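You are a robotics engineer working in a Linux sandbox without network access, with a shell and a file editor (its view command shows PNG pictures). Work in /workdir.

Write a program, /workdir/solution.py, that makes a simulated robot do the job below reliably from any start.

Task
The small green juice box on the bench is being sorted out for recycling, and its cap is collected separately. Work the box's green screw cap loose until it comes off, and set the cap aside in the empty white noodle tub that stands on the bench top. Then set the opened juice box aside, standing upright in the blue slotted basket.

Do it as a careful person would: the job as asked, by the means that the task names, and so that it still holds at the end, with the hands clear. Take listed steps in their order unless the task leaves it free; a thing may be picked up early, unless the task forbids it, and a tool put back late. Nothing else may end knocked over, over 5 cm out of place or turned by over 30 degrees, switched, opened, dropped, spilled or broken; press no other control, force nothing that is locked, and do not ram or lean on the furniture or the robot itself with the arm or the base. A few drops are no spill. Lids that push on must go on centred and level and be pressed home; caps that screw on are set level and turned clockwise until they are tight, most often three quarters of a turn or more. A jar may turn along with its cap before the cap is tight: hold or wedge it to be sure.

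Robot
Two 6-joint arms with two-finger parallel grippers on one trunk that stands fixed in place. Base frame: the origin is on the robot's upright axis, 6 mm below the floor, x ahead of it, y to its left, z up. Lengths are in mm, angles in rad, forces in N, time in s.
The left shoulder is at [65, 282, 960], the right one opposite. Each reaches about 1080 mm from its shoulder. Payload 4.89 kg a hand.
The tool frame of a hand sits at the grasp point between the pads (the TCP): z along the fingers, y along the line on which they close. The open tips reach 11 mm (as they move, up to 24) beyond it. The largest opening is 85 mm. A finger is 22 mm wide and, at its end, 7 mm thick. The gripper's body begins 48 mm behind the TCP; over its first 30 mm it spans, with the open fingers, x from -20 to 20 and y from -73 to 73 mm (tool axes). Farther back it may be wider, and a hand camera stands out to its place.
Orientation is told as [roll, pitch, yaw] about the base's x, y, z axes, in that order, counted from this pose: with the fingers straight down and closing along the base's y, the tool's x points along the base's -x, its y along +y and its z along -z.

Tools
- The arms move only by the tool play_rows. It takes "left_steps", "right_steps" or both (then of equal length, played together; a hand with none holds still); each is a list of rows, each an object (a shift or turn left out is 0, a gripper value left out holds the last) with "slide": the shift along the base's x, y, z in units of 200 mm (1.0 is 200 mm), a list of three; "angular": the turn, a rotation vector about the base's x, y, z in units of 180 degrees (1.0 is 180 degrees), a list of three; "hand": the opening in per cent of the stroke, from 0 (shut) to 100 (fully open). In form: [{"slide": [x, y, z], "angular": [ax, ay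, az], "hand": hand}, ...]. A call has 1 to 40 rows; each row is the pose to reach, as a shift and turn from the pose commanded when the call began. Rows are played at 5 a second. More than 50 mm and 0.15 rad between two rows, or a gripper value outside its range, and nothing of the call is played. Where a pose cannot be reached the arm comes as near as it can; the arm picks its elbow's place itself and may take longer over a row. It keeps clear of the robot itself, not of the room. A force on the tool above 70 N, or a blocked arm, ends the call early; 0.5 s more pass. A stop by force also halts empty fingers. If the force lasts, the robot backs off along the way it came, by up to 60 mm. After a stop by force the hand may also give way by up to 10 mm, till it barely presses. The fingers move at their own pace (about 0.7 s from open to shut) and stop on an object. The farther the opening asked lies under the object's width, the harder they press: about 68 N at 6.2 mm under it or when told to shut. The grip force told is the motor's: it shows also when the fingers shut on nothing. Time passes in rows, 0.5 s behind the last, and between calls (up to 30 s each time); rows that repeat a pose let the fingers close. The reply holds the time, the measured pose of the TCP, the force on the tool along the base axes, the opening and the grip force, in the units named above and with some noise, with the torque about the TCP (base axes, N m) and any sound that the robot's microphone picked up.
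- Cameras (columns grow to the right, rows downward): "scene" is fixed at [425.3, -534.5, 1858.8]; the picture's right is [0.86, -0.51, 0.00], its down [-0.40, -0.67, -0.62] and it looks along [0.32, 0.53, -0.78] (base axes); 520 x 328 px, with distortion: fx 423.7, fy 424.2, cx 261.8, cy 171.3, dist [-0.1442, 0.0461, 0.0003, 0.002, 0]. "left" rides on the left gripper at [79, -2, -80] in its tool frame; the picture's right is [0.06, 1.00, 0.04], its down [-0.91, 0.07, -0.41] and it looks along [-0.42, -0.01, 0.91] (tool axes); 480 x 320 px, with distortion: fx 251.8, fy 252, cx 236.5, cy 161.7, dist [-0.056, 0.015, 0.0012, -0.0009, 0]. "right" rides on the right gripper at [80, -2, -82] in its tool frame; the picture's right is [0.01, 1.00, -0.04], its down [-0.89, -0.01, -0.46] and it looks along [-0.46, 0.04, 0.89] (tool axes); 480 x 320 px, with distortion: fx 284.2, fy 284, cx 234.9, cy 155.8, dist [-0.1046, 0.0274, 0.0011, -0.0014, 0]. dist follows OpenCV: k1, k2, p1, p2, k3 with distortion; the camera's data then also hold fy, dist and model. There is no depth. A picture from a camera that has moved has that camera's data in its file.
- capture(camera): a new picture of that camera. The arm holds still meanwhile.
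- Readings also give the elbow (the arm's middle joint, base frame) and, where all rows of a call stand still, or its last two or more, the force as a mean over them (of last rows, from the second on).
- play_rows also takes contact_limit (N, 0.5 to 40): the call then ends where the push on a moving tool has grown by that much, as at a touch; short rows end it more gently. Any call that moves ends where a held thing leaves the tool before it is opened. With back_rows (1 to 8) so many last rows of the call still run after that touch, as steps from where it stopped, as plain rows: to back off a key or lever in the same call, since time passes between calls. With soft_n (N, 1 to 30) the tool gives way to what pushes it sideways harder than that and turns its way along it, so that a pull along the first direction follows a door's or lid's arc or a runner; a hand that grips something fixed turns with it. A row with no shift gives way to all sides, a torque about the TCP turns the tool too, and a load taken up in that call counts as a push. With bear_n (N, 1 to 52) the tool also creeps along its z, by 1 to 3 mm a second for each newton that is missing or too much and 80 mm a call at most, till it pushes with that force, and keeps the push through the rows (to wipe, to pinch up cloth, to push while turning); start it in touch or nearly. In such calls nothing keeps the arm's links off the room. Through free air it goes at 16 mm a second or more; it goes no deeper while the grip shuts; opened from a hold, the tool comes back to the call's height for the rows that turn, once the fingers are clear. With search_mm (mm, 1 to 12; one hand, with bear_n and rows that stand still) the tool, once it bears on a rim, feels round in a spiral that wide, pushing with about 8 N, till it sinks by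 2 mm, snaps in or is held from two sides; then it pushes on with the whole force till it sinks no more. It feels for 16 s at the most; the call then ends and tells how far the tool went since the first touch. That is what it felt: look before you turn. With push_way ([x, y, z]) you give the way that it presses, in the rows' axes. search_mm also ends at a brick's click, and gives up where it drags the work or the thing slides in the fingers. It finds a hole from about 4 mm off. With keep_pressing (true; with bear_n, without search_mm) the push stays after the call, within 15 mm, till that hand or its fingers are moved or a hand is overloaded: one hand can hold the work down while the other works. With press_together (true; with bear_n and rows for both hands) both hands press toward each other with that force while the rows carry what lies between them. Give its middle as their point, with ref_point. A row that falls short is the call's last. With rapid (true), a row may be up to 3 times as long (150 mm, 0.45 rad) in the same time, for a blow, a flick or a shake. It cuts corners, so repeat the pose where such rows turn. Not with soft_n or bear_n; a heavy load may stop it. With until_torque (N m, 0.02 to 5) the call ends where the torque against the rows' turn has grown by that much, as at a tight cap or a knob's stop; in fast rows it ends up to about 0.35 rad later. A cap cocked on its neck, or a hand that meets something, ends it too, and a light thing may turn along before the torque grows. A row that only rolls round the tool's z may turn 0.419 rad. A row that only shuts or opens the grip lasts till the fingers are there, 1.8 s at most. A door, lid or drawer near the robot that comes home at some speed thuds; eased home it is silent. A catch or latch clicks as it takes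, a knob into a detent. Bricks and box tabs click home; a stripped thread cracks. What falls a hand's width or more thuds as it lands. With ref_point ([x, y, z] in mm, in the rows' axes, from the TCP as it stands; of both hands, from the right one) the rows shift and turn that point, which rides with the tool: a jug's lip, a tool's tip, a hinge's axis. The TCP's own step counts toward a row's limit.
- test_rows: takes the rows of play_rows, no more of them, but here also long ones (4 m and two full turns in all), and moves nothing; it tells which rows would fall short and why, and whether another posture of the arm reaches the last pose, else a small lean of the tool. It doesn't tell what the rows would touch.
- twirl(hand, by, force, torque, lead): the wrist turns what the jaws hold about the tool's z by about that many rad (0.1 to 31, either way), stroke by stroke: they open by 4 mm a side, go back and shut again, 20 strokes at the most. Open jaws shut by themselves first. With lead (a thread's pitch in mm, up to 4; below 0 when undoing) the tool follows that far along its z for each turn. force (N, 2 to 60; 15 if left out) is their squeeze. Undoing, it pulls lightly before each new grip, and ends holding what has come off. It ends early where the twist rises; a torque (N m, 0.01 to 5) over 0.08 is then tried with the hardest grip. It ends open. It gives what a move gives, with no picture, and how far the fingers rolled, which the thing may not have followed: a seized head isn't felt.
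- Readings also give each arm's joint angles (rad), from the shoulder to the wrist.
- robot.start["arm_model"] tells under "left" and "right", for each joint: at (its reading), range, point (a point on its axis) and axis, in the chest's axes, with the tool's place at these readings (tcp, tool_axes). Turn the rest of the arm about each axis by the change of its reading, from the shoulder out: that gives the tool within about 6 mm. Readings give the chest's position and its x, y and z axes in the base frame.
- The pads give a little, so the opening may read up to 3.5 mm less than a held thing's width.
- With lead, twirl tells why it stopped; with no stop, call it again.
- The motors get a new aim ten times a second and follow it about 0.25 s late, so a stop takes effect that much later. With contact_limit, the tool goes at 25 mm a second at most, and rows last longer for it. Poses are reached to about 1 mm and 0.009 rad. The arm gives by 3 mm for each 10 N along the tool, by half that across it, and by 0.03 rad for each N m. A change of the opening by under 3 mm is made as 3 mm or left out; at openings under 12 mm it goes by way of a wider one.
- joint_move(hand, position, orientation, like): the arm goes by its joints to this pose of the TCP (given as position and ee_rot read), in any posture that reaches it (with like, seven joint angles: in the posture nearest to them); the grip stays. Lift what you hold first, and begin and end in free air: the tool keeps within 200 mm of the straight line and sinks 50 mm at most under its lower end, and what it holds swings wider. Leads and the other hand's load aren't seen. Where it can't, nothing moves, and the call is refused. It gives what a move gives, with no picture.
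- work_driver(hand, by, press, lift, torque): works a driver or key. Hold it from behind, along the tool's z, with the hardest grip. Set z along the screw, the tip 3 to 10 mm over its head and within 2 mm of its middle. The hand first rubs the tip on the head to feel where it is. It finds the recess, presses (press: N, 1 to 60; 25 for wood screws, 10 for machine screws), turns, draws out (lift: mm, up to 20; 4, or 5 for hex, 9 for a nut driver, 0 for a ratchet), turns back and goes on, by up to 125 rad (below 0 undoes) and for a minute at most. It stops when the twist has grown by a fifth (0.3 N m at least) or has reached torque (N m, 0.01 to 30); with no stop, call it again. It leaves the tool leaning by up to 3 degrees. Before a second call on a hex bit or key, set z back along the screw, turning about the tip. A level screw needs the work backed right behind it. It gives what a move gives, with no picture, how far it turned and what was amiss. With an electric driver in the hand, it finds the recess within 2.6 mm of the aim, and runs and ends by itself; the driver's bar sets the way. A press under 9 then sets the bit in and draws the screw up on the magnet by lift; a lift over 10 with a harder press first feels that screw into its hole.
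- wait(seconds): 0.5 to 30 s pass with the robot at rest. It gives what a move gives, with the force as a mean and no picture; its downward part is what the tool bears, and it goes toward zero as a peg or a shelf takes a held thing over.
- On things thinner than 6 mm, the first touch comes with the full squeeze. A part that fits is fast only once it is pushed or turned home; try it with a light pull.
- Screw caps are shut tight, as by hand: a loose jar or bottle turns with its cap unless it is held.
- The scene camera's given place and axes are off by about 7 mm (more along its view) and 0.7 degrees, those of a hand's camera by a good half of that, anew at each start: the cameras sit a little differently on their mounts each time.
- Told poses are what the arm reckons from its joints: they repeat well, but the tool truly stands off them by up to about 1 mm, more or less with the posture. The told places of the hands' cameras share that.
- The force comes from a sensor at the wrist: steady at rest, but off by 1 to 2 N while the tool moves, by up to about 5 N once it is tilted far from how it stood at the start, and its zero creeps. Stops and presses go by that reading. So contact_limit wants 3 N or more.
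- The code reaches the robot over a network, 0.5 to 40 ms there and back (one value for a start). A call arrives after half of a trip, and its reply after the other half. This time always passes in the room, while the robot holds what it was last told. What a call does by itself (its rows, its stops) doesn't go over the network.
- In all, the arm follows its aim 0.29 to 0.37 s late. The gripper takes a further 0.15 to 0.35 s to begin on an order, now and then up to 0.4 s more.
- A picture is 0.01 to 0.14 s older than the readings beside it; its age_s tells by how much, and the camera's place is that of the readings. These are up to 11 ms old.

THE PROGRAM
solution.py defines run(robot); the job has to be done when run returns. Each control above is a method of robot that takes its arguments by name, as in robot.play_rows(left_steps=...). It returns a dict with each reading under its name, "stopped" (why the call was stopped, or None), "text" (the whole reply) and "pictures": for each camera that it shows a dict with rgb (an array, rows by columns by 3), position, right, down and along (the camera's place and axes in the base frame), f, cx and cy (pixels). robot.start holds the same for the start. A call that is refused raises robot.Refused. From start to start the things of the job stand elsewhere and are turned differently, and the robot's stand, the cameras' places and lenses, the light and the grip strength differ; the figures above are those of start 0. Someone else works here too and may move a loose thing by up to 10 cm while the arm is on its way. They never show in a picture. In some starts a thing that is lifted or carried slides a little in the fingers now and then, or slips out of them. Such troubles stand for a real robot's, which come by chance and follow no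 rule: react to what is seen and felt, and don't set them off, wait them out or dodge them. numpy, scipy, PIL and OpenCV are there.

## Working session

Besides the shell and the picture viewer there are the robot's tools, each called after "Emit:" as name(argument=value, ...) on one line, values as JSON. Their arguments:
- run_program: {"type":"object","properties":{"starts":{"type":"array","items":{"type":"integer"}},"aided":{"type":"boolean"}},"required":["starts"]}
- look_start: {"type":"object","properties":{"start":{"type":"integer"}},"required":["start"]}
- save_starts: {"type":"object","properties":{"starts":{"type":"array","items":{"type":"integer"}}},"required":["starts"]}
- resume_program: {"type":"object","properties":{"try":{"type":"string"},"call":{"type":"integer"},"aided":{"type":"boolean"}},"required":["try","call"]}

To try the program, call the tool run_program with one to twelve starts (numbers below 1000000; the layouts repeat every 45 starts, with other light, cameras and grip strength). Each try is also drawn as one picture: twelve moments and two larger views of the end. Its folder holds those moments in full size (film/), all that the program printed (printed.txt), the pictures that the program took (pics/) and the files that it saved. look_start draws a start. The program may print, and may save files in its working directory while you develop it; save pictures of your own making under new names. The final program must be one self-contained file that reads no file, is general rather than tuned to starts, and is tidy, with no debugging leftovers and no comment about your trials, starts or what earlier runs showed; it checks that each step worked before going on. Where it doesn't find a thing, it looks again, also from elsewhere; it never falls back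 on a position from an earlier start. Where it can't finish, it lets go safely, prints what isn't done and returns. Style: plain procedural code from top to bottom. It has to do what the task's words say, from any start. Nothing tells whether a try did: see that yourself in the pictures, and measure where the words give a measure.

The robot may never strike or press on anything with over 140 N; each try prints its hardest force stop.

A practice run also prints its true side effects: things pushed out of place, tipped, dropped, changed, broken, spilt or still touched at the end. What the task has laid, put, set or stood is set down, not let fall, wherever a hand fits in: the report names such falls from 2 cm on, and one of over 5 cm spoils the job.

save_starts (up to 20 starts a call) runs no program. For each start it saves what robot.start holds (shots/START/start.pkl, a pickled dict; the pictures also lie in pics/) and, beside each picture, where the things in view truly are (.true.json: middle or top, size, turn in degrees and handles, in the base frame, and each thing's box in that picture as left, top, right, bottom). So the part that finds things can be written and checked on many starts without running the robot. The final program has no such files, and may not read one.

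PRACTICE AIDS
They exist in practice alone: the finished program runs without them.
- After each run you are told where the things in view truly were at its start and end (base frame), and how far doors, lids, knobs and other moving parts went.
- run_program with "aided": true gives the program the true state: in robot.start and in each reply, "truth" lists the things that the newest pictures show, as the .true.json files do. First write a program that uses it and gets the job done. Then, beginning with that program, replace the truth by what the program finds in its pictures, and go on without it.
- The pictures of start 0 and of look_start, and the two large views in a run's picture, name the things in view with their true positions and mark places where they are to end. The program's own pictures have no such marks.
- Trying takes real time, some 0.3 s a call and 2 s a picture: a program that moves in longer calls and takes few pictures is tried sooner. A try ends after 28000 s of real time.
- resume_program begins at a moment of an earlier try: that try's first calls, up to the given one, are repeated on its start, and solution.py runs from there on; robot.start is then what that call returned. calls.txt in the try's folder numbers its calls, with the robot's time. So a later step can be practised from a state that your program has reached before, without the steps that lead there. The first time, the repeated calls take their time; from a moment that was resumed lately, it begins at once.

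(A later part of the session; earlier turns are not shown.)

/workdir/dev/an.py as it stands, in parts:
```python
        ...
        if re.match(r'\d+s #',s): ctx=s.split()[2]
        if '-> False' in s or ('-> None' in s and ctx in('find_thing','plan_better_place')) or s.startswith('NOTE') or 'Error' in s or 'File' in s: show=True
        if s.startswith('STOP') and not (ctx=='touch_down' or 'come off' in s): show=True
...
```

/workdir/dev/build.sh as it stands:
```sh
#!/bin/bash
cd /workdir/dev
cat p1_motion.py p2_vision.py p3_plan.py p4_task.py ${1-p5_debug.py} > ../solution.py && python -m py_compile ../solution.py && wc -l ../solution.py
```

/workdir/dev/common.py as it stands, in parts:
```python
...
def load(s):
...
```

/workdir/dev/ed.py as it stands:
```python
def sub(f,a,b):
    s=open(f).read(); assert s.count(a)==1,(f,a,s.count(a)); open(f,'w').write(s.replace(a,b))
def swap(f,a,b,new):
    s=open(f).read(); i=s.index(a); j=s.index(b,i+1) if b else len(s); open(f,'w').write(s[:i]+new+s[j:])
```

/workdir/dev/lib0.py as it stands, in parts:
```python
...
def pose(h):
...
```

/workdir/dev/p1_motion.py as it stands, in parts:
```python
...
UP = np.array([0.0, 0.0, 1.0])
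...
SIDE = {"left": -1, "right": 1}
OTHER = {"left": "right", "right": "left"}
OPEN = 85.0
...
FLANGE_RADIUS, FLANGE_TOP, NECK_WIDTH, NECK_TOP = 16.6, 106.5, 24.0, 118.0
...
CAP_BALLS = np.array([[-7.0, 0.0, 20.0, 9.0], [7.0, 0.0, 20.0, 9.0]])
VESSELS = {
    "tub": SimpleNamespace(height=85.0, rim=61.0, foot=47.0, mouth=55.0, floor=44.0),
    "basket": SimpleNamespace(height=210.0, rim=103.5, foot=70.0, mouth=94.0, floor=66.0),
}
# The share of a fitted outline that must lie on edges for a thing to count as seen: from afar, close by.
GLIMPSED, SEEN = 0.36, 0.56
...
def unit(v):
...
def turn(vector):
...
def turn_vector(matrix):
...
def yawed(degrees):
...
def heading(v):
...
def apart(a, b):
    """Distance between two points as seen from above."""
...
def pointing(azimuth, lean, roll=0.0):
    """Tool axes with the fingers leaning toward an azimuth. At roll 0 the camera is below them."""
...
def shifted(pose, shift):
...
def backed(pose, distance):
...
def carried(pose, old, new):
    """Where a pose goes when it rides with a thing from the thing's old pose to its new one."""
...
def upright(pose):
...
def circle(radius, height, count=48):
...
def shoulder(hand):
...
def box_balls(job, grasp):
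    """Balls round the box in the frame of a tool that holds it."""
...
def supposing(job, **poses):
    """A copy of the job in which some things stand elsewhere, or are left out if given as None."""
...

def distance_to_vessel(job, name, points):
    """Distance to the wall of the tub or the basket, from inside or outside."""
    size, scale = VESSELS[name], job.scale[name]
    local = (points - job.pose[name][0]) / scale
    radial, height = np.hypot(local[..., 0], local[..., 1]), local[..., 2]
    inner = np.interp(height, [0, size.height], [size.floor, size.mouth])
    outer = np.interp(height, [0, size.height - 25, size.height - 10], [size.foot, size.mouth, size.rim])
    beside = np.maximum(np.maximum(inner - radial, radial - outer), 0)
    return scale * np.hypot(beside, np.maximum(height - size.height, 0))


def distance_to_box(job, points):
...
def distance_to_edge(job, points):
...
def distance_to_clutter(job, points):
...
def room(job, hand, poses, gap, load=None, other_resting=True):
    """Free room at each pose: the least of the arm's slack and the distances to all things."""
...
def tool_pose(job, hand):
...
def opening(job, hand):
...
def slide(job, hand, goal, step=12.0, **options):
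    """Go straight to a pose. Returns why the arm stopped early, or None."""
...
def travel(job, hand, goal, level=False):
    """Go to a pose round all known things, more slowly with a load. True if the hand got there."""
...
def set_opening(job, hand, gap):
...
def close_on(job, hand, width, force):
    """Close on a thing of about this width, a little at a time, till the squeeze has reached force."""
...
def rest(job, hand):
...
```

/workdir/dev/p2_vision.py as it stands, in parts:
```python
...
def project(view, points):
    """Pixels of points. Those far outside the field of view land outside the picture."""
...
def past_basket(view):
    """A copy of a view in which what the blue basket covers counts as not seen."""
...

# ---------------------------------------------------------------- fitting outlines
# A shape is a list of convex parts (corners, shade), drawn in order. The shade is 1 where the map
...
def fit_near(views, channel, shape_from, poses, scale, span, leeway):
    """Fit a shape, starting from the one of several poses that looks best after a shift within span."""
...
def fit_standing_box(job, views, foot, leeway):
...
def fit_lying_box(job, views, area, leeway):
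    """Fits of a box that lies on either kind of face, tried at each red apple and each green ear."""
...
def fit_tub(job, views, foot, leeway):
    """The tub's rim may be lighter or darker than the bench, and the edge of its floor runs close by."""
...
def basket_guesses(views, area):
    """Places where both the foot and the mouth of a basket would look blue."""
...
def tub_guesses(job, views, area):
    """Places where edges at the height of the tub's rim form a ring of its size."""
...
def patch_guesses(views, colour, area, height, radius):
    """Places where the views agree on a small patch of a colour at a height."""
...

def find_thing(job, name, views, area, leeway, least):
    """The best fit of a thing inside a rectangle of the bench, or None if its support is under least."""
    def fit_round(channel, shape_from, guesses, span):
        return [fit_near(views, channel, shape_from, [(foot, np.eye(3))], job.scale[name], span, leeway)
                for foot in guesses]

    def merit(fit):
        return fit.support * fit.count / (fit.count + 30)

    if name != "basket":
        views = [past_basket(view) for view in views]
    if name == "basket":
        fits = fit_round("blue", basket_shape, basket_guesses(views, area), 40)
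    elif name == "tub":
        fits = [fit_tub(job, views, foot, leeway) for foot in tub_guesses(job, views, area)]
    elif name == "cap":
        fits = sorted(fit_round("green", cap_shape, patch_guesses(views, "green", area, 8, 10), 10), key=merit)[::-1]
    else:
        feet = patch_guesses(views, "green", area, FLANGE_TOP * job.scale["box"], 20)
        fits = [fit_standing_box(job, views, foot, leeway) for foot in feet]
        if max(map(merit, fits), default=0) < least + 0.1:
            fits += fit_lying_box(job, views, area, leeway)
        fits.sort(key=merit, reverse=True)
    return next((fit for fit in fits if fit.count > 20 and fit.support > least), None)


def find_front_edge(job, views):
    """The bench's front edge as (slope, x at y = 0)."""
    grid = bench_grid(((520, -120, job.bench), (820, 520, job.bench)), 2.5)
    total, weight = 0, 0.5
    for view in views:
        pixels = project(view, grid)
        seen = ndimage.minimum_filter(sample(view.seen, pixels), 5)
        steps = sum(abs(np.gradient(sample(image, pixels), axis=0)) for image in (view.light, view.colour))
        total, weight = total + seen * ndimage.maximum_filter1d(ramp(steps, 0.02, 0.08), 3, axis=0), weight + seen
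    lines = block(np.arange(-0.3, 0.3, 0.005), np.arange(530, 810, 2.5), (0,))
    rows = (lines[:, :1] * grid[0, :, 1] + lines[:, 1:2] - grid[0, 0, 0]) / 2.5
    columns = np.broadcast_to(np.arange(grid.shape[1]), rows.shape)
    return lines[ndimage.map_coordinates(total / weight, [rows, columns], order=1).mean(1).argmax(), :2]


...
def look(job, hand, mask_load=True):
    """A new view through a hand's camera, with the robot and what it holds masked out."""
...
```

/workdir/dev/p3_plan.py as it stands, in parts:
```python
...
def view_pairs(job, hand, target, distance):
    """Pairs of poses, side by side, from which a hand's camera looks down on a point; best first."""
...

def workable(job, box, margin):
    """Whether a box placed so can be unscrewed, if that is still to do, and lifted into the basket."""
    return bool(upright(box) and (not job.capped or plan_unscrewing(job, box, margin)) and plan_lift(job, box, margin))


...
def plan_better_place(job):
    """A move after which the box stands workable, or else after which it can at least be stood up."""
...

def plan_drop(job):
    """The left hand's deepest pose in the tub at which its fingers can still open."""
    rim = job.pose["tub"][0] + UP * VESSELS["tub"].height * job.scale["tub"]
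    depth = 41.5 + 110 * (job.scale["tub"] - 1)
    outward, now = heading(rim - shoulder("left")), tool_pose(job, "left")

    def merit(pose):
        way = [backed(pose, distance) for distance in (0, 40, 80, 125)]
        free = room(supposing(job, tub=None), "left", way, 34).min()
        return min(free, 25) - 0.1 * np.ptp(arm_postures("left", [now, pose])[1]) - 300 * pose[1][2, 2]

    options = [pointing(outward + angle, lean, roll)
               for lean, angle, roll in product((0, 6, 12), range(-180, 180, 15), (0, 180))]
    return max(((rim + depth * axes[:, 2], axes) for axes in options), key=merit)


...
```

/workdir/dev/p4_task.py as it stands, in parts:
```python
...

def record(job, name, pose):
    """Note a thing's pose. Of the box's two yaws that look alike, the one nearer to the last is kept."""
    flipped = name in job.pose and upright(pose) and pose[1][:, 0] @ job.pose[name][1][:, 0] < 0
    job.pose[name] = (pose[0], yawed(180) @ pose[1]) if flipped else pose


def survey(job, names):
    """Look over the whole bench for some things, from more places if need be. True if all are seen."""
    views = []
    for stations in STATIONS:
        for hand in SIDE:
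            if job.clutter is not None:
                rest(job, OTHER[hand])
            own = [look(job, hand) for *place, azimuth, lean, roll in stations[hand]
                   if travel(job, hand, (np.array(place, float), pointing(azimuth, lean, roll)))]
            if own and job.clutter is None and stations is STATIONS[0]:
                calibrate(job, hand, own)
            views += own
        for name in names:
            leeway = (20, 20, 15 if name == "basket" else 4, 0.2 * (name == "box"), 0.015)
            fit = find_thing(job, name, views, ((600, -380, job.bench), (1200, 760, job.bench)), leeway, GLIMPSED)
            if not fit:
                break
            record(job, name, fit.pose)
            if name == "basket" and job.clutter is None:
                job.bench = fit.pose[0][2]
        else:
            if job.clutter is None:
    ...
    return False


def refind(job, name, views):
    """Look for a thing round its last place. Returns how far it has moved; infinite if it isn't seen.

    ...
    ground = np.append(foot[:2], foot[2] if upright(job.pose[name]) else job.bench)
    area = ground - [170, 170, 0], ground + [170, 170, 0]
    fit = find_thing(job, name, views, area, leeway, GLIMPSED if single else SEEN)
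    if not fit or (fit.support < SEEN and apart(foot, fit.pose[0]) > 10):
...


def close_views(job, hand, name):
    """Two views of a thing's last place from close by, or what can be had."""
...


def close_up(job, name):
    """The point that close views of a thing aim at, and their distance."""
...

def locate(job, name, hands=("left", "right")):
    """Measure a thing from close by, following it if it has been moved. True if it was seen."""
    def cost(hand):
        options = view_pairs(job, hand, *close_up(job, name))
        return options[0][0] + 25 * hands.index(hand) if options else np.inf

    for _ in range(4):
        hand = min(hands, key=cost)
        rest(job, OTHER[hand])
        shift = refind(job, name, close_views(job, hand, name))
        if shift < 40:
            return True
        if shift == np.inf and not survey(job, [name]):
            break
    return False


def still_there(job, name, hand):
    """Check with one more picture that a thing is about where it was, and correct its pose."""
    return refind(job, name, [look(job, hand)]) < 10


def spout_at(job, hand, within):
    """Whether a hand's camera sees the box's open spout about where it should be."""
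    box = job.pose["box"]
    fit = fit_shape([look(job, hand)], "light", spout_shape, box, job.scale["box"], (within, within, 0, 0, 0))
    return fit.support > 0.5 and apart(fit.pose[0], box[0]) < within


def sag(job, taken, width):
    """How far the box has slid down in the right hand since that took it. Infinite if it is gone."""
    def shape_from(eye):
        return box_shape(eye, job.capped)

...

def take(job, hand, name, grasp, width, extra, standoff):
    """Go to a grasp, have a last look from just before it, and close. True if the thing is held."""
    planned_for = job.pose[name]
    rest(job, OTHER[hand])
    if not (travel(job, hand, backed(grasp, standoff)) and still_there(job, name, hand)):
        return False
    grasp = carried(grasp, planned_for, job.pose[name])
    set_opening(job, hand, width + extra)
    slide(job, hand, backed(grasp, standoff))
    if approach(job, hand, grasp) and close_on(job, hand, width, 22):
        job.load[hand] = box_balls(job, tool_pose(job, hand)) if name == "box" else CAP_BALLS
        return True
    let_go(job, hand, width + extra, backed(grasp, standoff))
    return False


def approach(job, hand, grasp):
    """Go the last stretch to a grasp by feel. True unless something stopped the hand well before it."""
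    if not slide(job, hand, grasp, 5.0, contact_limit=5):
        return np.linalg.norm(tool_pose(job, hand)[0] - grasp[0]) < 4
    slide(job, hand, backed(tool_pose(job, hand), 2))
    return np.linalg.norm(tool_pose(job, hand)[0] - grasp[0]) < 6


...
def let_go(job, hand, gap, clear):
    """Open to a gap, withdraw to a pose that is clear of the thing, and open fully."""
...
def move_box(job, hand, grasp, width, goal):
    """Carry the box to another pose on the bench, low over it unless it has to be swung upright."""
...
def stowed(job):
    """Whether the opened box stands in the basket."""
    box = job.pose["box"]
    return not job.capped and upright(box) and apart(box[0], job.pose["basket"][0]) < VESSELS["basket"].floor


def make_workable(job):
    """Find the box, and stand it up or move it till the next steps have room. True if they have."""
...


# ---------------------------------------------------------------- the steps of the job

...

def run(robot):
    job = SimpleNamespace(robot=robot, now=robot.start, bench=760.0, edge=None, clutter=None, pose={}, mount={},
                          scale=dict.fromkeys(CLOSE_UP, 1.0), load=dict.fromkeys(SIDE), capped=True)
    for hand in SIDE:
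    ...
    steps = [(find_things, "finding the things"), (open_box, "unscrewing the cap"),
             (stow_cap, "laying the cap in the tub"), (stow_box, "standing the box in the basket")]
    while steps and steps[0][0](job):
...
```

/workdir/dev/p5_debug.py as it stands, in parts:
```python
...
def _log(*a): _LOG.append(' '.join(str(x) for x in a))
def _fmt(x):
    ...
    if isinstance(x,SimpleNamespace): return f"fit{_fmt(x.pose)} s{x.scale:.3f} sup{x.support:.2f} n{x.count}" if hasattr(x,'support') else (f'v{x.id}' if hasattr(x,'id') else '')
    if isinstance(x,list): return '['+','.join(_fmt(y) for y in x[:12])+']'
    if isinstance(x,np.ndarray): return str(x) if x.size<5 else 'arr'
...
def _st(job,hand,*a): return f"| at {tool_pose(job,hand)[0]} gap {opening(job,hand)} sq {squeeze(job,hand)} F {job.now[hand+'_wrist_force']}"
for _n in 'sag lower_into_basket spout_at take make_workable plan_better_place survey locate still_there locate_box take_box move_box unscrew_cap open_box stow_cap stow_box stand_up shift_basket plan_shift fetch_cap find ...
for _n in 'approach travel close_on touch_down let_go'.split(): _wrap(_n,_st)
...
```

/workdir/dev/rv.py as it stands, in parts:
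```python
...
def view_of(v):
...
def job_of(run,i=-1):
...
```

View /workdir/view/b.png

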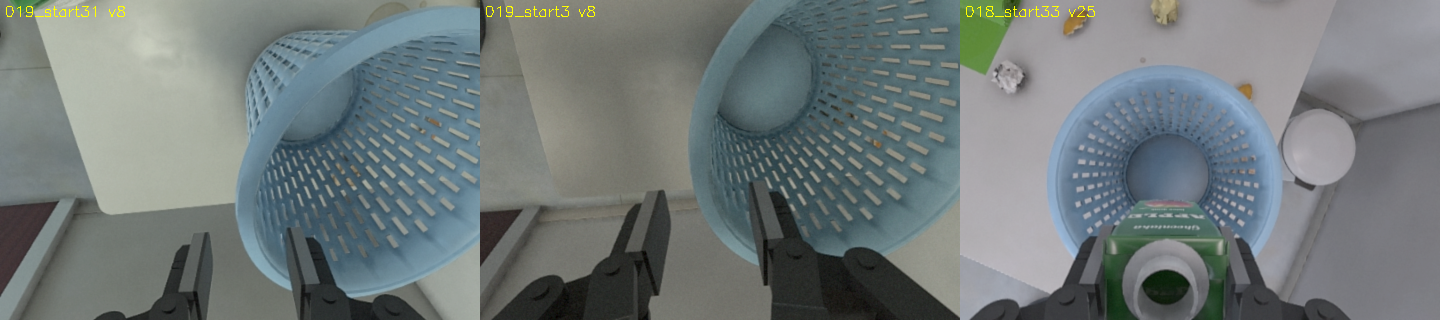

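```bash
cd /workdir/dev && cat > c3.py <<'EOF'
from ed import *
f='p1_motion.py'
sub(f,'''# The share of a fitted''','''RIM_WIDTH, RIM_RADIUS = 12.0, 95.0
# How far from the right shoulder the basket may stand for that hand to get down into it.
BASKET_REACH = 972.0
# The share of a fitted''')
f='p3_plan.py'
sub(f,'''def workable(job, box, margin):''','''def basket_in_reach(job, margin=0.0):
    return apart(job.pose["basket"][0], shoulder("right")) < BASKET_REACH - margin


def workable(job, box, margin):''')
sub(f,'''def plan_drop(job):''','''def plan_pinch(job, shift):
    """The pinch on the basket's rim with which it can be slid by a shift: (hand, pose) or None."""
    centre, scale, options = job.pose["basket"][0], job.scale["basket"], []
    for hand, angle, lean, roll in product(SIDE, range(-80, 81, 10), range(-40, 41, 10), (90, 270)):
        pinch = (centre + scale * yawed(angle) @ [-RIM_RADIUS, 0, VESSELS["basket"].height - 4],
                 pointing(angle, 7.5) @ turn([np.radians(lean), 0, 0]) @ yawed(roll))
        way = [shifted(backed(pinch, distance), share * shift) for distance in (0, 50) for share in (0, 0.5, 1)]
        if room(supposing(job, basket=None), hand, way, RIM_WIDTH + 24).min() > 10:
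            options.append((abs(lean) + 40 * abs(unit(shift) @ yawed(angle)[:, 1]), hand, pinch))
    return min(options, key=lambda option: option[0])[1:] if options else None


def plan_basket_shift(job):
    """The shortest slide after which the basket is in reach and out of the box's way, or None."""
    centre, size = job.pose["basket"][0], VESSELS["basket"]
    wall = np.linspace(circle(size.foot, 10), circle(size.rim, size.height), 8) + centre

    def wall_room(shift):
        return np.array([distance_to_box(job, wall + shift).min(), distance_to_vessel(job, "tub", wall + shift).min(),
                         distance_to_clutter(job, wall + shift).min() + 10, distance_to_edge(job, wall[0] + shift).min()])

    needed = np.minimum(wall_room(0) - 2, 8)
    for length, angle in product((30, 45, 65, 90, 120, 150, 180), (200, 180, 220, 160, 240, 140, 260)):
        shift = length * yawed(angle)[:, 0]
        then = supposing(job, basket=shifted(job.pose["basket"], shift))
        if not basket_in_reach(then, 20) or (centre + shift)[1] < min(centre[1], -215):
            continue
        if all(np.all(wall_room(share * shift) >= needed) for share in (0.25, 0.5, 0.75, 1)):
            if (workable(then, job.pose["box"], 14) or plan_better_place(then)) and plan_pinch(job, shift):
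                return shift
    return None


def plan_drop(job):''')
f='p4_task.py'
swap(f,'def take(','def approach(','''def take(job, hand, name, grasp, width, extra, standoff):
    """Go to a grasp, have a last look from just before it, and close. True if the thing is held."""
    planned_for = job.pose[name]
    rest(job, OTHER[hand])
    if not (travel(job, hand, backed(grasp, standoff)) and still_there(job, name, hand)):
        return False
    if not seize(job, hand, carried(grasp, planned_for, job.pose[name]), width, extra, standoff):
        return False
    job.load[hand] = box_balls(job, tool_pose(job, hand)) if name == "box" else CAP_BALLS
    return True


def seize(job, hand, grasp, width, extra, standoff):
    """From just before a grasp, go in and close. Backs out again unless something of that width is held."""
    set_opening(job, hand, width + extra)
    slide(job, hand, backed(grasp, standoff))
    if approach(job, hand, grasp) and close_on(job, hand, width, 22):
        return True
    let_go(job, hand, width + extra, backed(grasp, standoff))
    return False


''')
swap(f,'def make_workable(','# ---------------------------------------------------------------- the steps','''def shift_basket(job, shift):
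    """Slide the basket over the bench by its rim, and note how far it is seen to have gone."""
    before, plan = job.pose["basket"][0], plan_pinch(job, shift)
    if not plan:
        return
    hand, pinch = plan
    rest(job, OTHER[hand])
    set_opening(job, hand, RIM_WIDTH + 24)
    held = travel(job, hand, backed(pinch, 50)) and seize(job, hand, pinch, RIM_WIDTH, 24, 50)
    if held:
        slide(job, hand, shifted(pinch, shift + UP), 4.0, contact_limit=10)
        for name in ["basket"] + ["box"] * stowed(job):
            job.pose[name] = shifted(job.pose[name], (tool_pose(job, hand)[0] - pinch[0]) * [1, 1, 0])
        let_go(job, hand, RIM_WIDTH + 24, backed(tool_pose(job, hand), 50))
    set_opening(job, hand, OPEN)
    locate(job, "basket", ("right",))
    job.basket_shift += held * (job.pose["basket"][0] - before) * [1, 1, 0]


def make_workable(job):
    """Stand the box up, move it or draw the basket aside till the next steps have room. True if they have."""
    for _ in range(9):
        if not locate(job, "box", ("left", "right") if job.capped else ("right", "left")):
            return False
        if stowed(job) or (basket_in_reach(job) and workable(job, job.pose["box"], 10)):
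            return True
        plan = basket_in_reach(job) and plan_better_place(job)
        if plan:
            move_box(job, *plan)
            continue
        shift = plan_basket_shift(job) if locate(job, "basket", ("right",)) else None
        if shift is None:
            return workable(job, job.pose["box"], 4)
        shift_basket(job, shift)
    return False


''')
sub(f,'''def run(robot):''','''def restore_basket(job):
    """Slide the basket back if it was drawn aside. True if it is in its place with the box standing in it."""
    if np.linalg.norm(job.basket_shift) < 20:
        return True
    for _ in range(4):
        shift_basket(job, -job.basket_shift)
        if np.linalg.norm(job.basket_shift) < 20:
            return locate(job, "box", ("right", "left")) and stowed(job)
    return False


def run(robot):''')
sub(f,'''load=dict.fromkeys(SIDE), capped=True)''','''load=dict.fromkeys(SIDE), capped=True,
                          basket_shift=np.zeros(3))''')
sub(f,'''(stow_box, "standing the box in the basket")]''','''(stow_box, "standing the box in the basket"),
             (restore_basket, "leaving the basket in its place with the box upright")]''')
sub(f,'''    return not job.capped and upright(box) and apart(box[0], job.pose["basket"][0]) < VESSELS["basket"].floor''','''    return bool(not job.capped and upright(box) and in_basket(job, box[0]))''')
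# inside-basket search
f='p1_motion.py'
sub(f,'''def distance_to_vessel(''','''def in_basket(job, point):
    return apart(point, job.pose["basket"][0]) < VESSELS["basket"].foot


def distance_to_vessel(''')
f='p2_vision.py'
sub(f,'''# ---------------------------------------------------------------- fitting outlines''','''def into_basket(job, view):
    """A copy of a view in which only what shows through the basket's mouth counts as seen."""
    mouth = job.pose["basket"][0] + circle(RIM_RADIUS - RIM_WIDTH / 2, VESSELS["basket"].height)
    shown = cv2.fillConvexPoly(np.zeros_like(view.seen), cv2.convexHull(project(view, mouth).astype(np.int32)), 1)
    return SimpleNamespace(**{**vars(view), "seen": view.seen * shown})


# ---------------------------------------------------------------- fitting outlines''')
sub(f,'''    if name != "basket":
        views = [past_basket(view) for view in views]
''','''    if name != "basket":
        views = [into_basket(job, view) if in_basket(job, np.mean(area, axis=0)) else past_basket(view) for view in views]
''')
sub('p5_debug.py',"'sag lower","'plan_basket_shift plan_pinch seize sag lower")
EOF
python c3.py && ./build.sh
```

```text
1526 ../solution.py
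```

```bash
cd /workdir/dev && cat > c4.py <<'EOF'
from ed import *
f='p2_vision.py'
sub(f,'def find_thing(job, name, views, area, leeway, least):','def find_thing(job, name, views, area, leeway, least, inside=False):')
sub(f,'if in_basket(job, np.mean(area, axis=0)) else','if inside else')
sub(f,'''"""The best fit of a thing inside a rectangle of the bench, or None if its support is under least."""''','''"""The best fit of a thing in a rectangle, inside or outside the basket; None if its support is under least."""''')
f='p4_task.py'
sub(f,'GLIMPSED if single else SEEN)','GLIMPSED if single else SEEN, in_basket(job, foot))')
swap(f,'def locate(','def still_there(','''def locate(job, name, hands=("left", "right")):
    """Measure a thing from close by. If it is gone, look over the bench and into the basket. True if seen."""
    def cost(hand):
        options = view_pairs(job, hand, *close_up(job, name))
        return options[0][0] + 25 * hands.index(hand) if options else np.inf

    may_be_in_basket = name not in VESSELS
    for _ in range(5):
        hand = min(hands, key=cost)
        rest(job, OTHER[hand])
        shift = refind(job, name, close_views(job, hand, name))
        if shift < 40:
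            return True
        if shift == np.inf and may_be_in_basket and not job.capped:
            job.pose[name], may_be_in_basket = (job.pose["basket"][0] + UP * 4, np.eye(3)), False
        elif shift == np.inf and not survey(job, [name]):
            break
    return False


''')
EOF
python c4.py && ./build.sh && cat > b2.py <<'EOF'
from rv import *
for n in ('018_start31','018_start26'):
    job,V=job_of(n); t=time.time(); s=plan_basket_shift(job); print(n,s,time.time()-t, plan_pinch(job,s))
EOF
python b2.py; ls ../runs | grep start13
```

```text
1529 ../solution.py
018_start31 [-84.57 -30.78   0.  ] 1.7696962356567383 ('left', (array([897.31,   3.06, 976.4 ]), array([[-0.28,  0.93,  0.23],
       [ 0.9 ,  0.34, -0.28],
       [-0.34,  0.13, -0.93]])))
018_start26 [-45.   -77.94   0.  ] 1.3414406776428223 ('right', (array([916.26, -85.1 , 971.32]), array([[-0.74,  0.64,  0.22],
       [ 0.65,  0.76, -0.01],
       [-0.17,  0.13, -0.98]])))
008_start13
009_start13
```

Emit:
run_program(starts=[13,26,31], aided=true)

```text
start 13: the program ran to its end; ended at 300 s after 168 calls; force stops 0; side effects: spare basket was pushed out of place; picture: runs/020_start13/film.png
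truly, at the start (base frame, mm): juice box middle [1042.0, -98.0, 814.0], turned -93.0 degrees; noodle tub middle [742.0, 224.0, 798.0], turned 20.0 degrees; waste basket middle [897.0, -122.0, 861.0], turned -3.0 degrees
truly, at the end (base frame, mm): juice box middle [1042.0, -98.0, 814.0], turned -93.0 degrees; noodle tub middle [742.0, 224.0, 798.0], turned 20.0 degrees; waste basket middle [824.0, -132.0, 861.0], turned 1.0 degrees
Not done: unscrewing the cap, laying the cap in the tub, standing the box in the basket, leaving the basket in its place with the box upright

start 26: the program ran to its end; ended at 292 s after 150 calls; force stops 0; side effects: none; picture: runs/020_start26/film.png
truly, at the start (base frame, mm): juice box middle [825.0, 0.0, 828.0], turned -11.0 degrees; noodle tub middle [860.0, 231.0, 811.0], turned -124.0 degrees; blue waste basket top [972.0, -11.0, 772.0], turned 3.0 degrees; lid middle [825.0, 0.0, 885.0], turned -11.0 degrees
truly, at the end (base frame, mm): juice box middle [986.0, -19.0, 832.0], turned -4.0 degrees; noodle tub middle [860.0, 231.0, 811.0], turned -124.0 degrees

start 31: the program ran to its end; ended at 283 s after 136 calls; force stops 0; side effects: none; picture: runs/020_start31/film.png
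truly, at the start (base frame, mm): juice box middle [747.0, 130.0, 824.0], turned -58.0 degrees; noodle tub middle [788.0, 298.0, 808.0], turned 170.0 degrees; lid middle [747.0, 130.0, 881.0], turned -58.0 degrees
truly, at the end (base frame, mm): juice box middle [981.0, 34.0, 828.0], turned -149.0 degrees; noodle tub middle [788.0, 298.0, 808.0], turned 170.0 degrees; lid middle [788.0, 299.0, 774.0], turned -50.0 degrees
```

```bash
cd /workdir/dev && python an.py 020 | cut -c1-170 | head -40; sed -n '/open_box/,$p' ../runs/020_start13/log.txt | grep -v "travel.*True" | cut -c1-200 | head -44
```

```text
== 020_start13 moves 7 unscrew 0
   31s #19 open_box  -> False
   31s #19 make_workable  -> False
   45s #26 plan_better_place  -> None
   49s #30 plan_better_place  -> None
   49s #30 plan_better_place  -> None
   49s #30 plan_better_place  -> None
   49s #30 plan_better_place  -> None
   49s #30 plan_better_place  -> None
   49s #30 plan_better_place  -> None
   49s #30 plan_better_place  -> None
   49s #30 plan_better_place  -> None
   89s #51 take right box <[1036.4 -112.7  885.6] az68 ln60 x-112> 26.9 18 60 -> False
   89s #51 travel right <[1017.1 -160.9  915.6] az68 ln60 x-112> -> False | at [ 993.6 -205.8 1022.7] gap 85.3 sq 0.1 F [-1.6, 1.3, 0.8]
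   93s #55 plan_better_place  -> None
   127s #79 take right box <[1036.5 -113.   885. ] az68 ln60 x-112> 26.9 18 60 -> False
   135s #81 still_there box right -> False
   141s #84 find_thing  -> None box[v25] all []
   170s #103 take right box <[1037.2 -113.2  885.4] az68 ln60 x-112> 26.8 18 60 -> False
   177s #104 still_there box right -> False
   186s #109 take right box <[1037.  -113.1  885.3] az68 ln60 x-112> 26.8 18 60 -> False
   192s #110 still_there box right -> False
   198s #113 find_thing  -> None box[v38] all []
   227s #132 take right box <[1037.  -113.1  885.6] az68 ln60 x-112> 26.8 18 60 -> False
   234s #133 still_there box right -> False
   239s #136 find_thing  -> None box[v48] all []
   269s #155 take right box <[1036.4 -113.1  886.7] az68 ln60 x-112> 26.8 18 60 -> False
   276s #156 still_there box right -> False
   288s #165 take right box <[1036.5 -113.   886.1] az68 ln60 x-112> 26.8 18 60 -> False
   294s #166 still_there box right -> False
== 020_start26 moves 1 unscrew 1
== 020_start31 moves 0 unscrew 1
31s #19 open_box  -> False
  31s #19 make_workable  -> False
    31s #19 locate box (left,right) -> True
      45s #26 find_thing  -> fit<[1042.5  -98.2  754.3] az0 ln0 x-92> s0.996 sup0.89 n155 box[v8,v9] all [(0.89, 155), (0.56, 108)]
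    45s #26 plan_better_place  -> None
    45s #26 locate basket (right) -> True
      49s #30 find_thing  -> fit<[ 897.3 -121.5  755.3] az0 ln0 x0> s0.995 sup0.99 n277 basket[v10,v11] all [(0.99, 277), (0.12, 257)]
    49s #30 plan_basket_shift  -> [-45.   0.   0.]
      49s #30 plan_better_place  -> None
      49s #30 plan_better_place  -> None
      49s #30 plan_better_place  -> None
      49s #30 plan_better_place  -> None
      49s #30 plan_better_place  -> None
      49s #30 plan_better_place  -> None
      49s #30 plan_better_place  -> None
      49s #30 plan_better_place  -> None
      49s #30 plan_better_place  -> (right,<[1036.5 -112.9  885.9] az68 ln60 x-112>,26.9,<[848.5  75.  754.4] az0 ln0 x-172>)
      49s #30 plan_pinch [-45.   0.   0.] -> (right,<[ 802.8 -121.5  960.4] az0 ln8 x90>)
    49s #30 shift_basket [-45.   0.   0.] -> None
      49s #30 plan_pinch [-45.   0.   0.] -> (right,<[ 802.8 -121.5  960.4] az0 ln8 x90>)
      66s #33 seize right <[ 802.8 -121.5  960.4] az0 ln8 x90> 12.0 24 50 -> True
        67s #35 approach right <[ 802.8 -121.5  960.4] az0 ln8 x90> -> True | at [ 803.  -120.7  959.5] gap 36.3 sq 0.0 F [-0.2, -0.1, 0.4]
        70s #36 close_on right 12.0 22 -> True | at [ 803.1 -120.6  959.7] gap 13.7 sq 29.6 F [-0.3, 0.0, 1.2]
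      76s #39 let_go right 36.0 <[ 750.9 -122.4 1011.5] az2 ln8 x90> -> None | at [ 751.5 -122.3 1011.3] gap 85.3 sq 0.2 F [-0.1, 0.5, 0.0]
      81s #43 locate basket (right) -> True
        TRUE v12 waste basket [852.0, -123.0, 861.0] z[755.0, 966.0] yaw -2.0 tilt 0
        85s #47 find_thing  -> fit<[ 851.6 -124.2  755.6] az0 ln0 x0> s0.996 sup0.98 n271 basket[v12,v13] all [(0.98, 271), (0.1, 323)]
    85s #47 locate box (left,right) -> True
      89s #51 find_thing  -> fit<[1042.3  -97.9  753.9] az0 ln0 x-94> s0.996 sup0.91 n206 box[v14,v15] all [(0.91, 206), (0.58, 211)]
    89s #51 plan_better_place  -> (right,<[1036.4 -112.7  885.6] az68 ln60 x-112>,26.9,<[848.5  75.  754.4] az0 ln0 x-174>)
    89s #51 move_box right <[1036.4 -112.7  885.6] az68 ln60 x-112> 26.9 <[848.5  75.  754.4] az0 ln0 x-174> -> None
      89s #51 take right box <[1036.4 -112.7  885.6] az68 ln60 x-112> 26.9 18 60 -> False
        89s #51 travel right <[1017.1 -160.9  915.6] az68 ln60 x-112> -> False | at [ 993.6 -205.8 1022.7] gap 85.3 sq 0.1 F [-1.6, 1.3, 0.8]
    89s #51 locate box (left,right) -> True
      93s #55 find_thing  -> fit<[1042.3  -97.8  754.2] az0 ln0 x-94> s0.995 sup0.90 n207 box[v16,v17] all [(0.9, 207), (0.57, 211)]
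    93s #55 plan_better_place  -> None
    93s #55 locate basket (right) -> True
      98s #59 find_thing  -> fit<[ 851.8 -123.7  755.2] az0 ln0 x0> s0.995 sup0.99 n278 basket[v18,v19] all [(0.99, 278), (0.11, 279)]
    98s #59 plan_basket_shift  -> [-28.2 -10.3   0. ]
      98s #59 plan_better_place  -> (right,<[1036.4 -112.6  885.7] az68 ln60 x-112>,26.9,<[848.5  75.  754.4] az0 ln0 x-174>)
      98s #59 plan_pinch [-28.2 -10.3   0. ] -> (right,<[ 763.  -156.1  960.2] az20 ln8 x110>)
    98s #59 shift_basket [-28.2 -10.3   0. ] -> None
      98s #59 plan_pinch [-28.2 -10.3   0. ] -> (right,<[ 763.  -156.1  960.2] az20 ln8 x110>)
      104s #61 seize right <[ 763.  -156.1  960.2] az20 ln8 x110> 12.0 24 50 -> True
```

View /workdir/runs/020_start13/film.png

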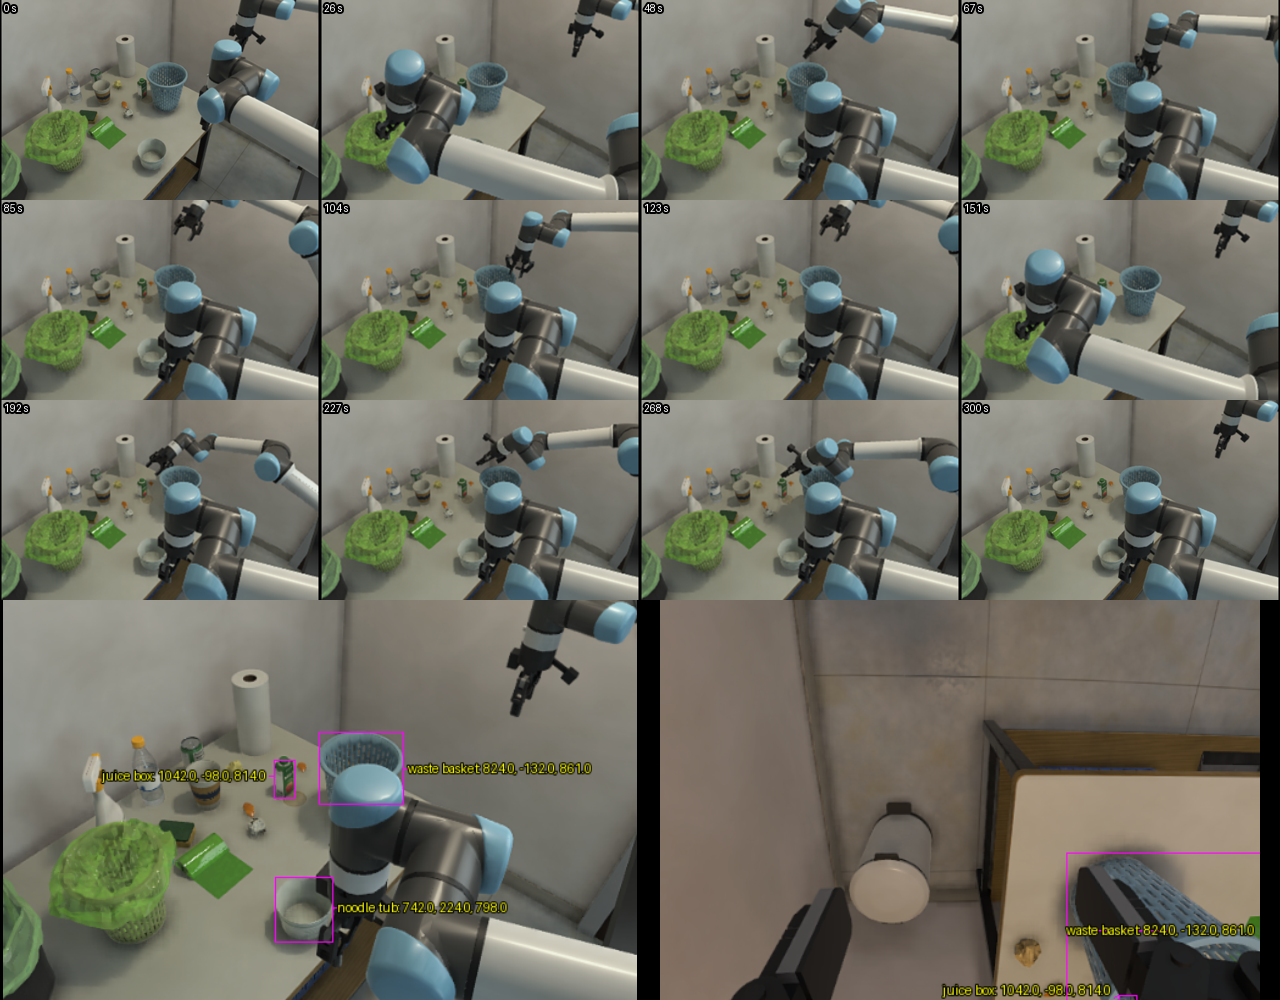

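```bash
cd /workdir/dev && grep -A1 "still_there" ../runs/020_start13/log.txt | grep find_thing | cut -c1-170; grep -n "v25\]" -B8 ../runs/020_start13/log.txt | cut -c1-170; python rv.py 020_start13:23,24,25
```

```text
92-    127s #79 move_box right <[1036.5 -113.   885. ] az68 ln60 x-112> 26.9 <[848.5  75.  754.4] az0 ln0 x-174> -> None
93-      127s #79 take right box <[1036.5 -113.   885. ] az68 ln60 x-112> 26.9 18 60 -> False
94-        127s #79 travel right <[1017.1 -161.2  915. ] az68 ln60 x-112> -> True | at [1016.8 -161.8  914.2] gap 84.8 sq 0.1 F [-2.5, 1.0, 0.7]
95-        135s #81 still_there box right -> False
96-          TRUE v24 lid [1328.0, 147.0, 965.0] z[959.0, 972.0] yaw 16.0 tilt 0
97-          135s #82 find_thing  -> fit<[1219.9   25.4  776.8] az144 ln90 x-36> s0.995 sup0.57 n61 box[v24] all [(0.57, 61), (0.57, 34), (0.45, 81), (0.42, 80)]
98-    135s #82 locate box (left,right) -> True
99-      135s #82 travel right <[ 540.  -380.  1094.4] az0 ln0 x180> -> True | at [ 539.5 -379.5 1094.8] gap 84.8 sq 0.0 F [0.3, 0.0, -0.1]
100:      141s #84 find_thing  -> None box[v25] all []
```

View /workdir/view/b.png

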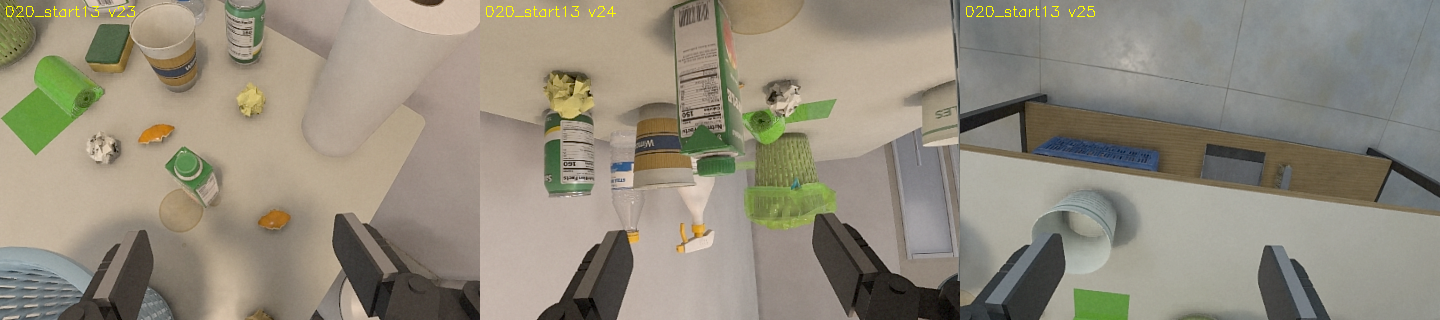

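```bash
cd /workdir/dev && cat > c5.py <<'EOF'
from ed import *
f='p2_vision.py'
swap(f,'def find_thing(','def find_front_edge(','''def find_thing(job, name, views, area, leeway, inside=False):
    """Fits of a thing in a rectangle, inside or outside the basket; the likeliest first."""
    def fit_round(channel, shape_from, guesses, span):
        return [fit_near(views, channel, shape_from, [(foot, np.eye(3))], job.scale[name], span, leeway)
                for foot in guesses]

    def merit(fit):
        return fit.support * fit.count / (fit.count + 30)

    if name != "basket":
        views = [into_basket(job, view) if inside else past_basket(view) for view in views]
    if name == "basket":
        fits = fit_round("blue", basket_shape, basket_guesses(views, area), 40)
    elif name == "tub":
        fits = [fit_tub(job, views, foot, leeway) for foot in tub_guesses(job, views, area)]
    elif name == "cap":
        fits = sorted(fit_round("green", cap_shape, patch_guesses(views, "green", area, 8, 10), 10), key=merit)[::-1]
    else:
        feet = patch_guesses(views, "green", area, FLANGE_TOP * job.scale["box"], 20)
        fits = [fit_standing_box(job, views, foot, leeway) for foot in feet + [np.mean(area, axis=0)]]
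        if max(map(merit, fits)) < SEEN + 0.1:
            fits += fit_lying_box(job, views, area, leeway)
        fits.sort(key=merit, reverse=True)
    return [fit for fit in fits if fit.count > 20 and fit.support > GLIMPSED]


''')
f='p4_task.py'
sub(f,'''            fit = find_thing(job, name, views, ((600, -380, job.bench), (1200, 760, job.bench)), leeway, GLIMPSED)
            if not fit:
                break
            record(job, name, fit.pose)
            if name == "basket" and job.clutter is None:
                job.bench = fit.pose[0][2]
''','''            fits = find_thing(job, name, views, ((600, -380, job.bench), (1200, 760, job.bench)), leeway)
            if not fits:
                break
            record(job, name, fits[0].pose)
            if name == "basket" and job.clutter is None:
                job.bench = fits[0].pose[0][2]
''')
swap(f,'''    area = ground - [170''','''    record(job, name, fit.pose)
    job.scale''','''    fits = find_thing(job, name, views, (ground - [170, 170, 0], ground + [170, 170, 0]), leeway, in_basket(job, foot))
    fits = ([fit for fit in fits if single and np.linalg.norm(fit.pose[0] - foot) < 8]
            + [fit for fit in fits if fit.support > SEEN])
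    if not fits:
        return np.inf
    fit = fits[0]
''')
sub(f,'''    fit = fits[0]
    record(job, name, fit.pose)
    job.scale[name] = fit.scale
    return apart(foot, fit.pose[0])''','''    record(job, name, fits[0].pose)
    job.scale[name] = fits[0].scale
    return apart(foot, fits[0].pose[0])''')
f='p3_plan.py'
swap(f,'''    needed = np.minimum(wall_room(0)''','def plan_drop(','''    def suffices(shift):
        then = supposing(job, basket=shifted(job.pose["basket"], shift))
        return basket_in_reach(then) and (workable(then, job.pose["box"], 14) or plan_better_place(then))

    needed = np.minimum(wall_room(0) - 2, 8)
    for extra, length, angle in product((45, 10), (20, 40, 65, 100, 140), (200, 180, 220, 160, 240, 140, 260)):
        shift = (length + extra) * yawed(angle)[:, 0]
        clear = all(np.all(wall_room(share * shift) >= needed) for share in (0.25, 0.5, 0.75, 1))
        if clear and (centre + shift)[1] >= min(centre[1], -215) and suffices(length * unit(shift)):
            if plan_pinch(job, shift):
                return shift
    return None


''')
sub(f,'''def basket_in_reach(job, margin=0.0):
    return apart(job.pose["basket"][0], shoulder("right")) < BASKET_REACH - margin''','''def basket_in_reach(job):
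    return apart(job.pose["basket"][0], shoulder("right")) < BASKET_REACH''')
sub(f,'"""The shortest slide after which the basket is in reach and out of the box\'s way, or None."""','"""A short slide after which the basket is well in reach and out of the box\'s way, or None."""')
sub('p5_debug.py',"if isinstance(x,list): return '['+','.join(_fmt(y) for y in x[:12])+']'","if isinstance(x,list): return '['+','.join(_fmt(y) for y in x[:1 if x and hasattr(x[0],'support') else 12])+']'")
sub('an.py',"('-> None' in s and","(('-> None' in s or '-> []' in s) and")
EOF
python c5.py && ./build.sh && cat > b3.py <<'EOF'
from rv import *
job,V=job_of('020_start13',24)
for i in (24,37,47):
    job,V=job_of('020_start13',i); w=view_of(V[i]); g=job.pose['box'][0]
    t=time.time(); fits=find_thing(job,'box',[w],(g-[170,170,0],g+[170,170,0]),[20,20,0,.2,0])
    print(i,V[i]['tool'][0],time.time()-t,[((f.pose[0]-g).round(1),round(heading(f.pose[1][:,0])),round(f.support,2),f.count) for f in fits[:4]])
EOF
python b3.py
```

```text
1532 ../solution.py
24 [1016.8 -161.8  914.2] 1.106919288635254 [(array([2.3, 6.7, 0. ]), 77, np.float64(0.64), 83), (array([177.5, 123.6,  23.3]), -36, np.float64(0.57), 61), (array([ 78.9, 195.2,   0. ]), -69, np.float64(0.45), 81), (array([135.9, 113.1,  23.3]), -7, np.float64(0.42), 80)]
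37 [1017.5 -161.4  915.3] 1.0900425910949707 [(array([0.9, 4.3, 0. ]), 77, np.float64(0.77), 82), (array([176.8, 129.6,  23.2]), -27, np.float64(0.59), 62), (array([127.8, 121.1,  23.2]), 2, np.float64(0.51), 79), (array([ 74.6, 186.6,   0. ]), -69, np.float64(0.49), 86)]
47 [1017.8 -162.   915.4] 1.110396146774292 [(array([0.5, 3.1, 0. ]), 73, np.float64(0.71), 80), (array([174.3, 126.2,  23.3]), -32, np.float64(0.57), 62), (array([122.2, 126.7,  23.3]), 5, np.float64(0.53), 78), (array([ 76.7, 192.5,   0. ]), -69, np.float64(0.5), 82)]
```

```bash
cd /workdir/dev && cat > c6.py <<'EOF'
from ed import *
f='p4_task.py'
swap(f,'def record(','def survey(','')
sub(f,'''            record(job, name, fits[0].pose)
            if name''','''            job.pose[name] = fits[0].pose
            if name''')
swap(f,'def refind(','def close_views(','''def fits_around(job, name, views, leeway):
    """Fits of a thing round its last place."""
    foot = job.pose[name][0]
    inside = in_basket(job, foot)
    ground = np.append(foot[:2], foot[2] if upright(job.pose[name]) else job.bench + 4 * inside)
    return find_thing(job, name, views, (ground - [170, 170, 0], ground + [170, 170, 0]), leeway, inside)


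def refind(job, name, views):
    """Measure a thing's pose and size anew. Returns how far it has moved; infinite if it isn't seen."""
    (foot, axes), job.scale[name] = job.pose[name], 1.0
    for fit in fits_around(job, name, views, (20, 20, 5, 0.2 * (name == "box"), 0.012)):
        if fit.support > SEEN:
            job.pose[name], job.scale[name] = fit.pose, fit.scale
            return apart(foot, fit.pose[0]) + 40 * np.linalg.norm(fit.pose[1][:, 2] - axes[:, 2])
    return np.inf


''')
swap(f,'def still_there(','def spout_at(','''def still_there(job, name, hand):
    """Check with one more picture that a thing is about where it was, and correct its place across the view."""
    view, (foot, axes) = look(job, hand), job.pose[name]
    fits = fits_around(job, name, [view], (20, 20, 0, 0.2 * (name == "box"), 0))
    sight = unit(close_up(job, name)[0] - view.eye)
    for fit in fits:
        shift = fit.pose[0] - foot
        if np.linalg.norm(shift) < 10 and fit.support > fits[0].support - 0.15:
            job.pose[name] = foot + (shift - (shift @ sight) * sight) * [1, 1, 0], axes
            return True
    if fits and fits[0].support > SEEN:
        job.pose[name] = fits[0].pose
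    return False


''')
EOF
python c6.py && grep -n "record(" p*.py; ./build.sh
```

```text
1534 ../solution.py
```

Emit:
run_program(starts=[13,58,103], aided=true)

```text
start 13: the program ran to its end; ended at 306 s after 154 calls; force stops 0; side effects: none; picture: runs/021_start13/film.png
truly, at the start (base frame, mm): juice box middle [1042.0, -98.0, 814.0], turned -93.0 degrees; noodle tub middle [742.0, 224.0, 798.0], turned 20.0 degrees; waste basket middle [897.0, -122.0, 861.0], turned -3.0 degrees
truly, at the end (base frame, mm): juice box middle [915.0, -115.0, 818.0], turned -157.0 degrees; noodle tub middle [744.0, 223.0, 798.0], turned 20.0 degrees; lid middle [745.0, 223.0, 765.0], turned -134.0 degrees

start 58: the program ran to its end; ended at 337 s after 174 calls; force stops 0; side effects: none; picture: runs/021_start58/film.png
truly, at the start (base frame, mm): juice box middle [1042.0, -98.0, 814.0], turned -93.0 degrees; noodle tub middle [742.0, 224.0, 798.0], turned 20.0 degrees; waste basket middle [897.0, -122.0, 861.0], turned -3.0 degrees; paper ball middle [936.0, -270.0, 776.0], turned -2.0 degrees
truly, at the end (base frame, mm): juice box middle [918.0, -115.0, 818.0], turned -153.0 degrees; noodle tub middle [742.0, 224.0, 798.0], turned 20.0 degrees; lid middle [742.0, 224.0, 765.0], turned -169.0 degrees

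start 103: the program ran to its end; ended at 303 s after 151 calls; force stops 0; side effects: none; picture: runs/021_start103/film.png
truly, at the start (base frame, mm): juice box middle [1042.0, -98.0, 814.0], turned -93.0 degrees; noodle tub middle [742.0, 224.0, 798.0], turned 20.0 degrees; blue waste basket top [897.0, -122.0, 759.0], turned -3.0 degrees; waste basket middle [897.0, -122.0, 861.0], turned -3.0 degrees; paper ball middle [936.0, -270.0, 776.0], turned -2.0 degrees
truly, at the end (base frame, mm): juice box middle [918.0, -117.0, 818.0], turned -155.0 degrees; noodle tub middle [742.0, 224.0, 798.0], turned 20.0 degrees; lid middle [743.0, 224.0, 765.0], turned -133.0 degrees
```

```bash
cd /workdir/dev && cat > e8.py <<'EOF'


import random as _rnd, inspect as _ins
_F={'left':1}
_play=play
def play(job,hand,poses,**o):
    st=[f.function for f in _ins.stack(0)]
    k=None
    if _F['left']>0 and job.load[hand] is not None and 'travel' in st:
        rise=poses[-1][0][2]-tool_pose(job,hand)[0][2]
        if MODE=='rise' and 'carry_to_basket' in st and 'lower_into_basket' not in st and rise>150: k=_rnd.randint(len(poses)-4,len(poses)-1)
        if MODE=='over' and 'lower_into_basket' in st: k=_rnd.randint(1,len(poses)-1)
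        if MODE=='cap' and 'lay_cap' in st: k=_rnd.randint(0,len(poses)-1)
    if k is None: return _play(job,hand,poses,**o)
    _F['left']-=1
    origin=tool_pose(job,hand); k=min(k,36)
    tilt=turn(np.array([_rnd.uniform(-1,1),_rnd.uniform(-1,1),0])*TILT)
    P=[(p,turn(turn_vector(tilt)*(i+1)/(k+1))@r) for i,(p,r) in enumerate(poses[:k+1])]
    rows=[{"slide":((p-origin[0])/200).tolist(),"angular":(turn_vector(r@origin[1].T)/np.pi).tolist()} for p,r in P]
    rows[max(0,len(rows)-3)]['hand']=100*(opening(job,hand)+8)/85
    g=opening(job,hand)
    job.now=job.robot.play_rows(**{hand+"_steps":rows}); _log('INJECT',MODE,k,len(poses),tool_pose(job,hand)[0])
    set_opening(job,hand,g-6)
    return 'the held thing left the tool'
EOF
cat > inj.sh <<'EOF'
#!/bin/bash
cd /workdir/dev
(cat p1_motion.py p2_vision.py p3_plan.py p4_task.py; echo "MODE='$1'; TILT=${2-0}"; cat e8.py p5_debug.py) > ../solution.py
EOF
chmod +x inj.sh; ./inj.sh rise 0.35
```

```text
(no output)
```

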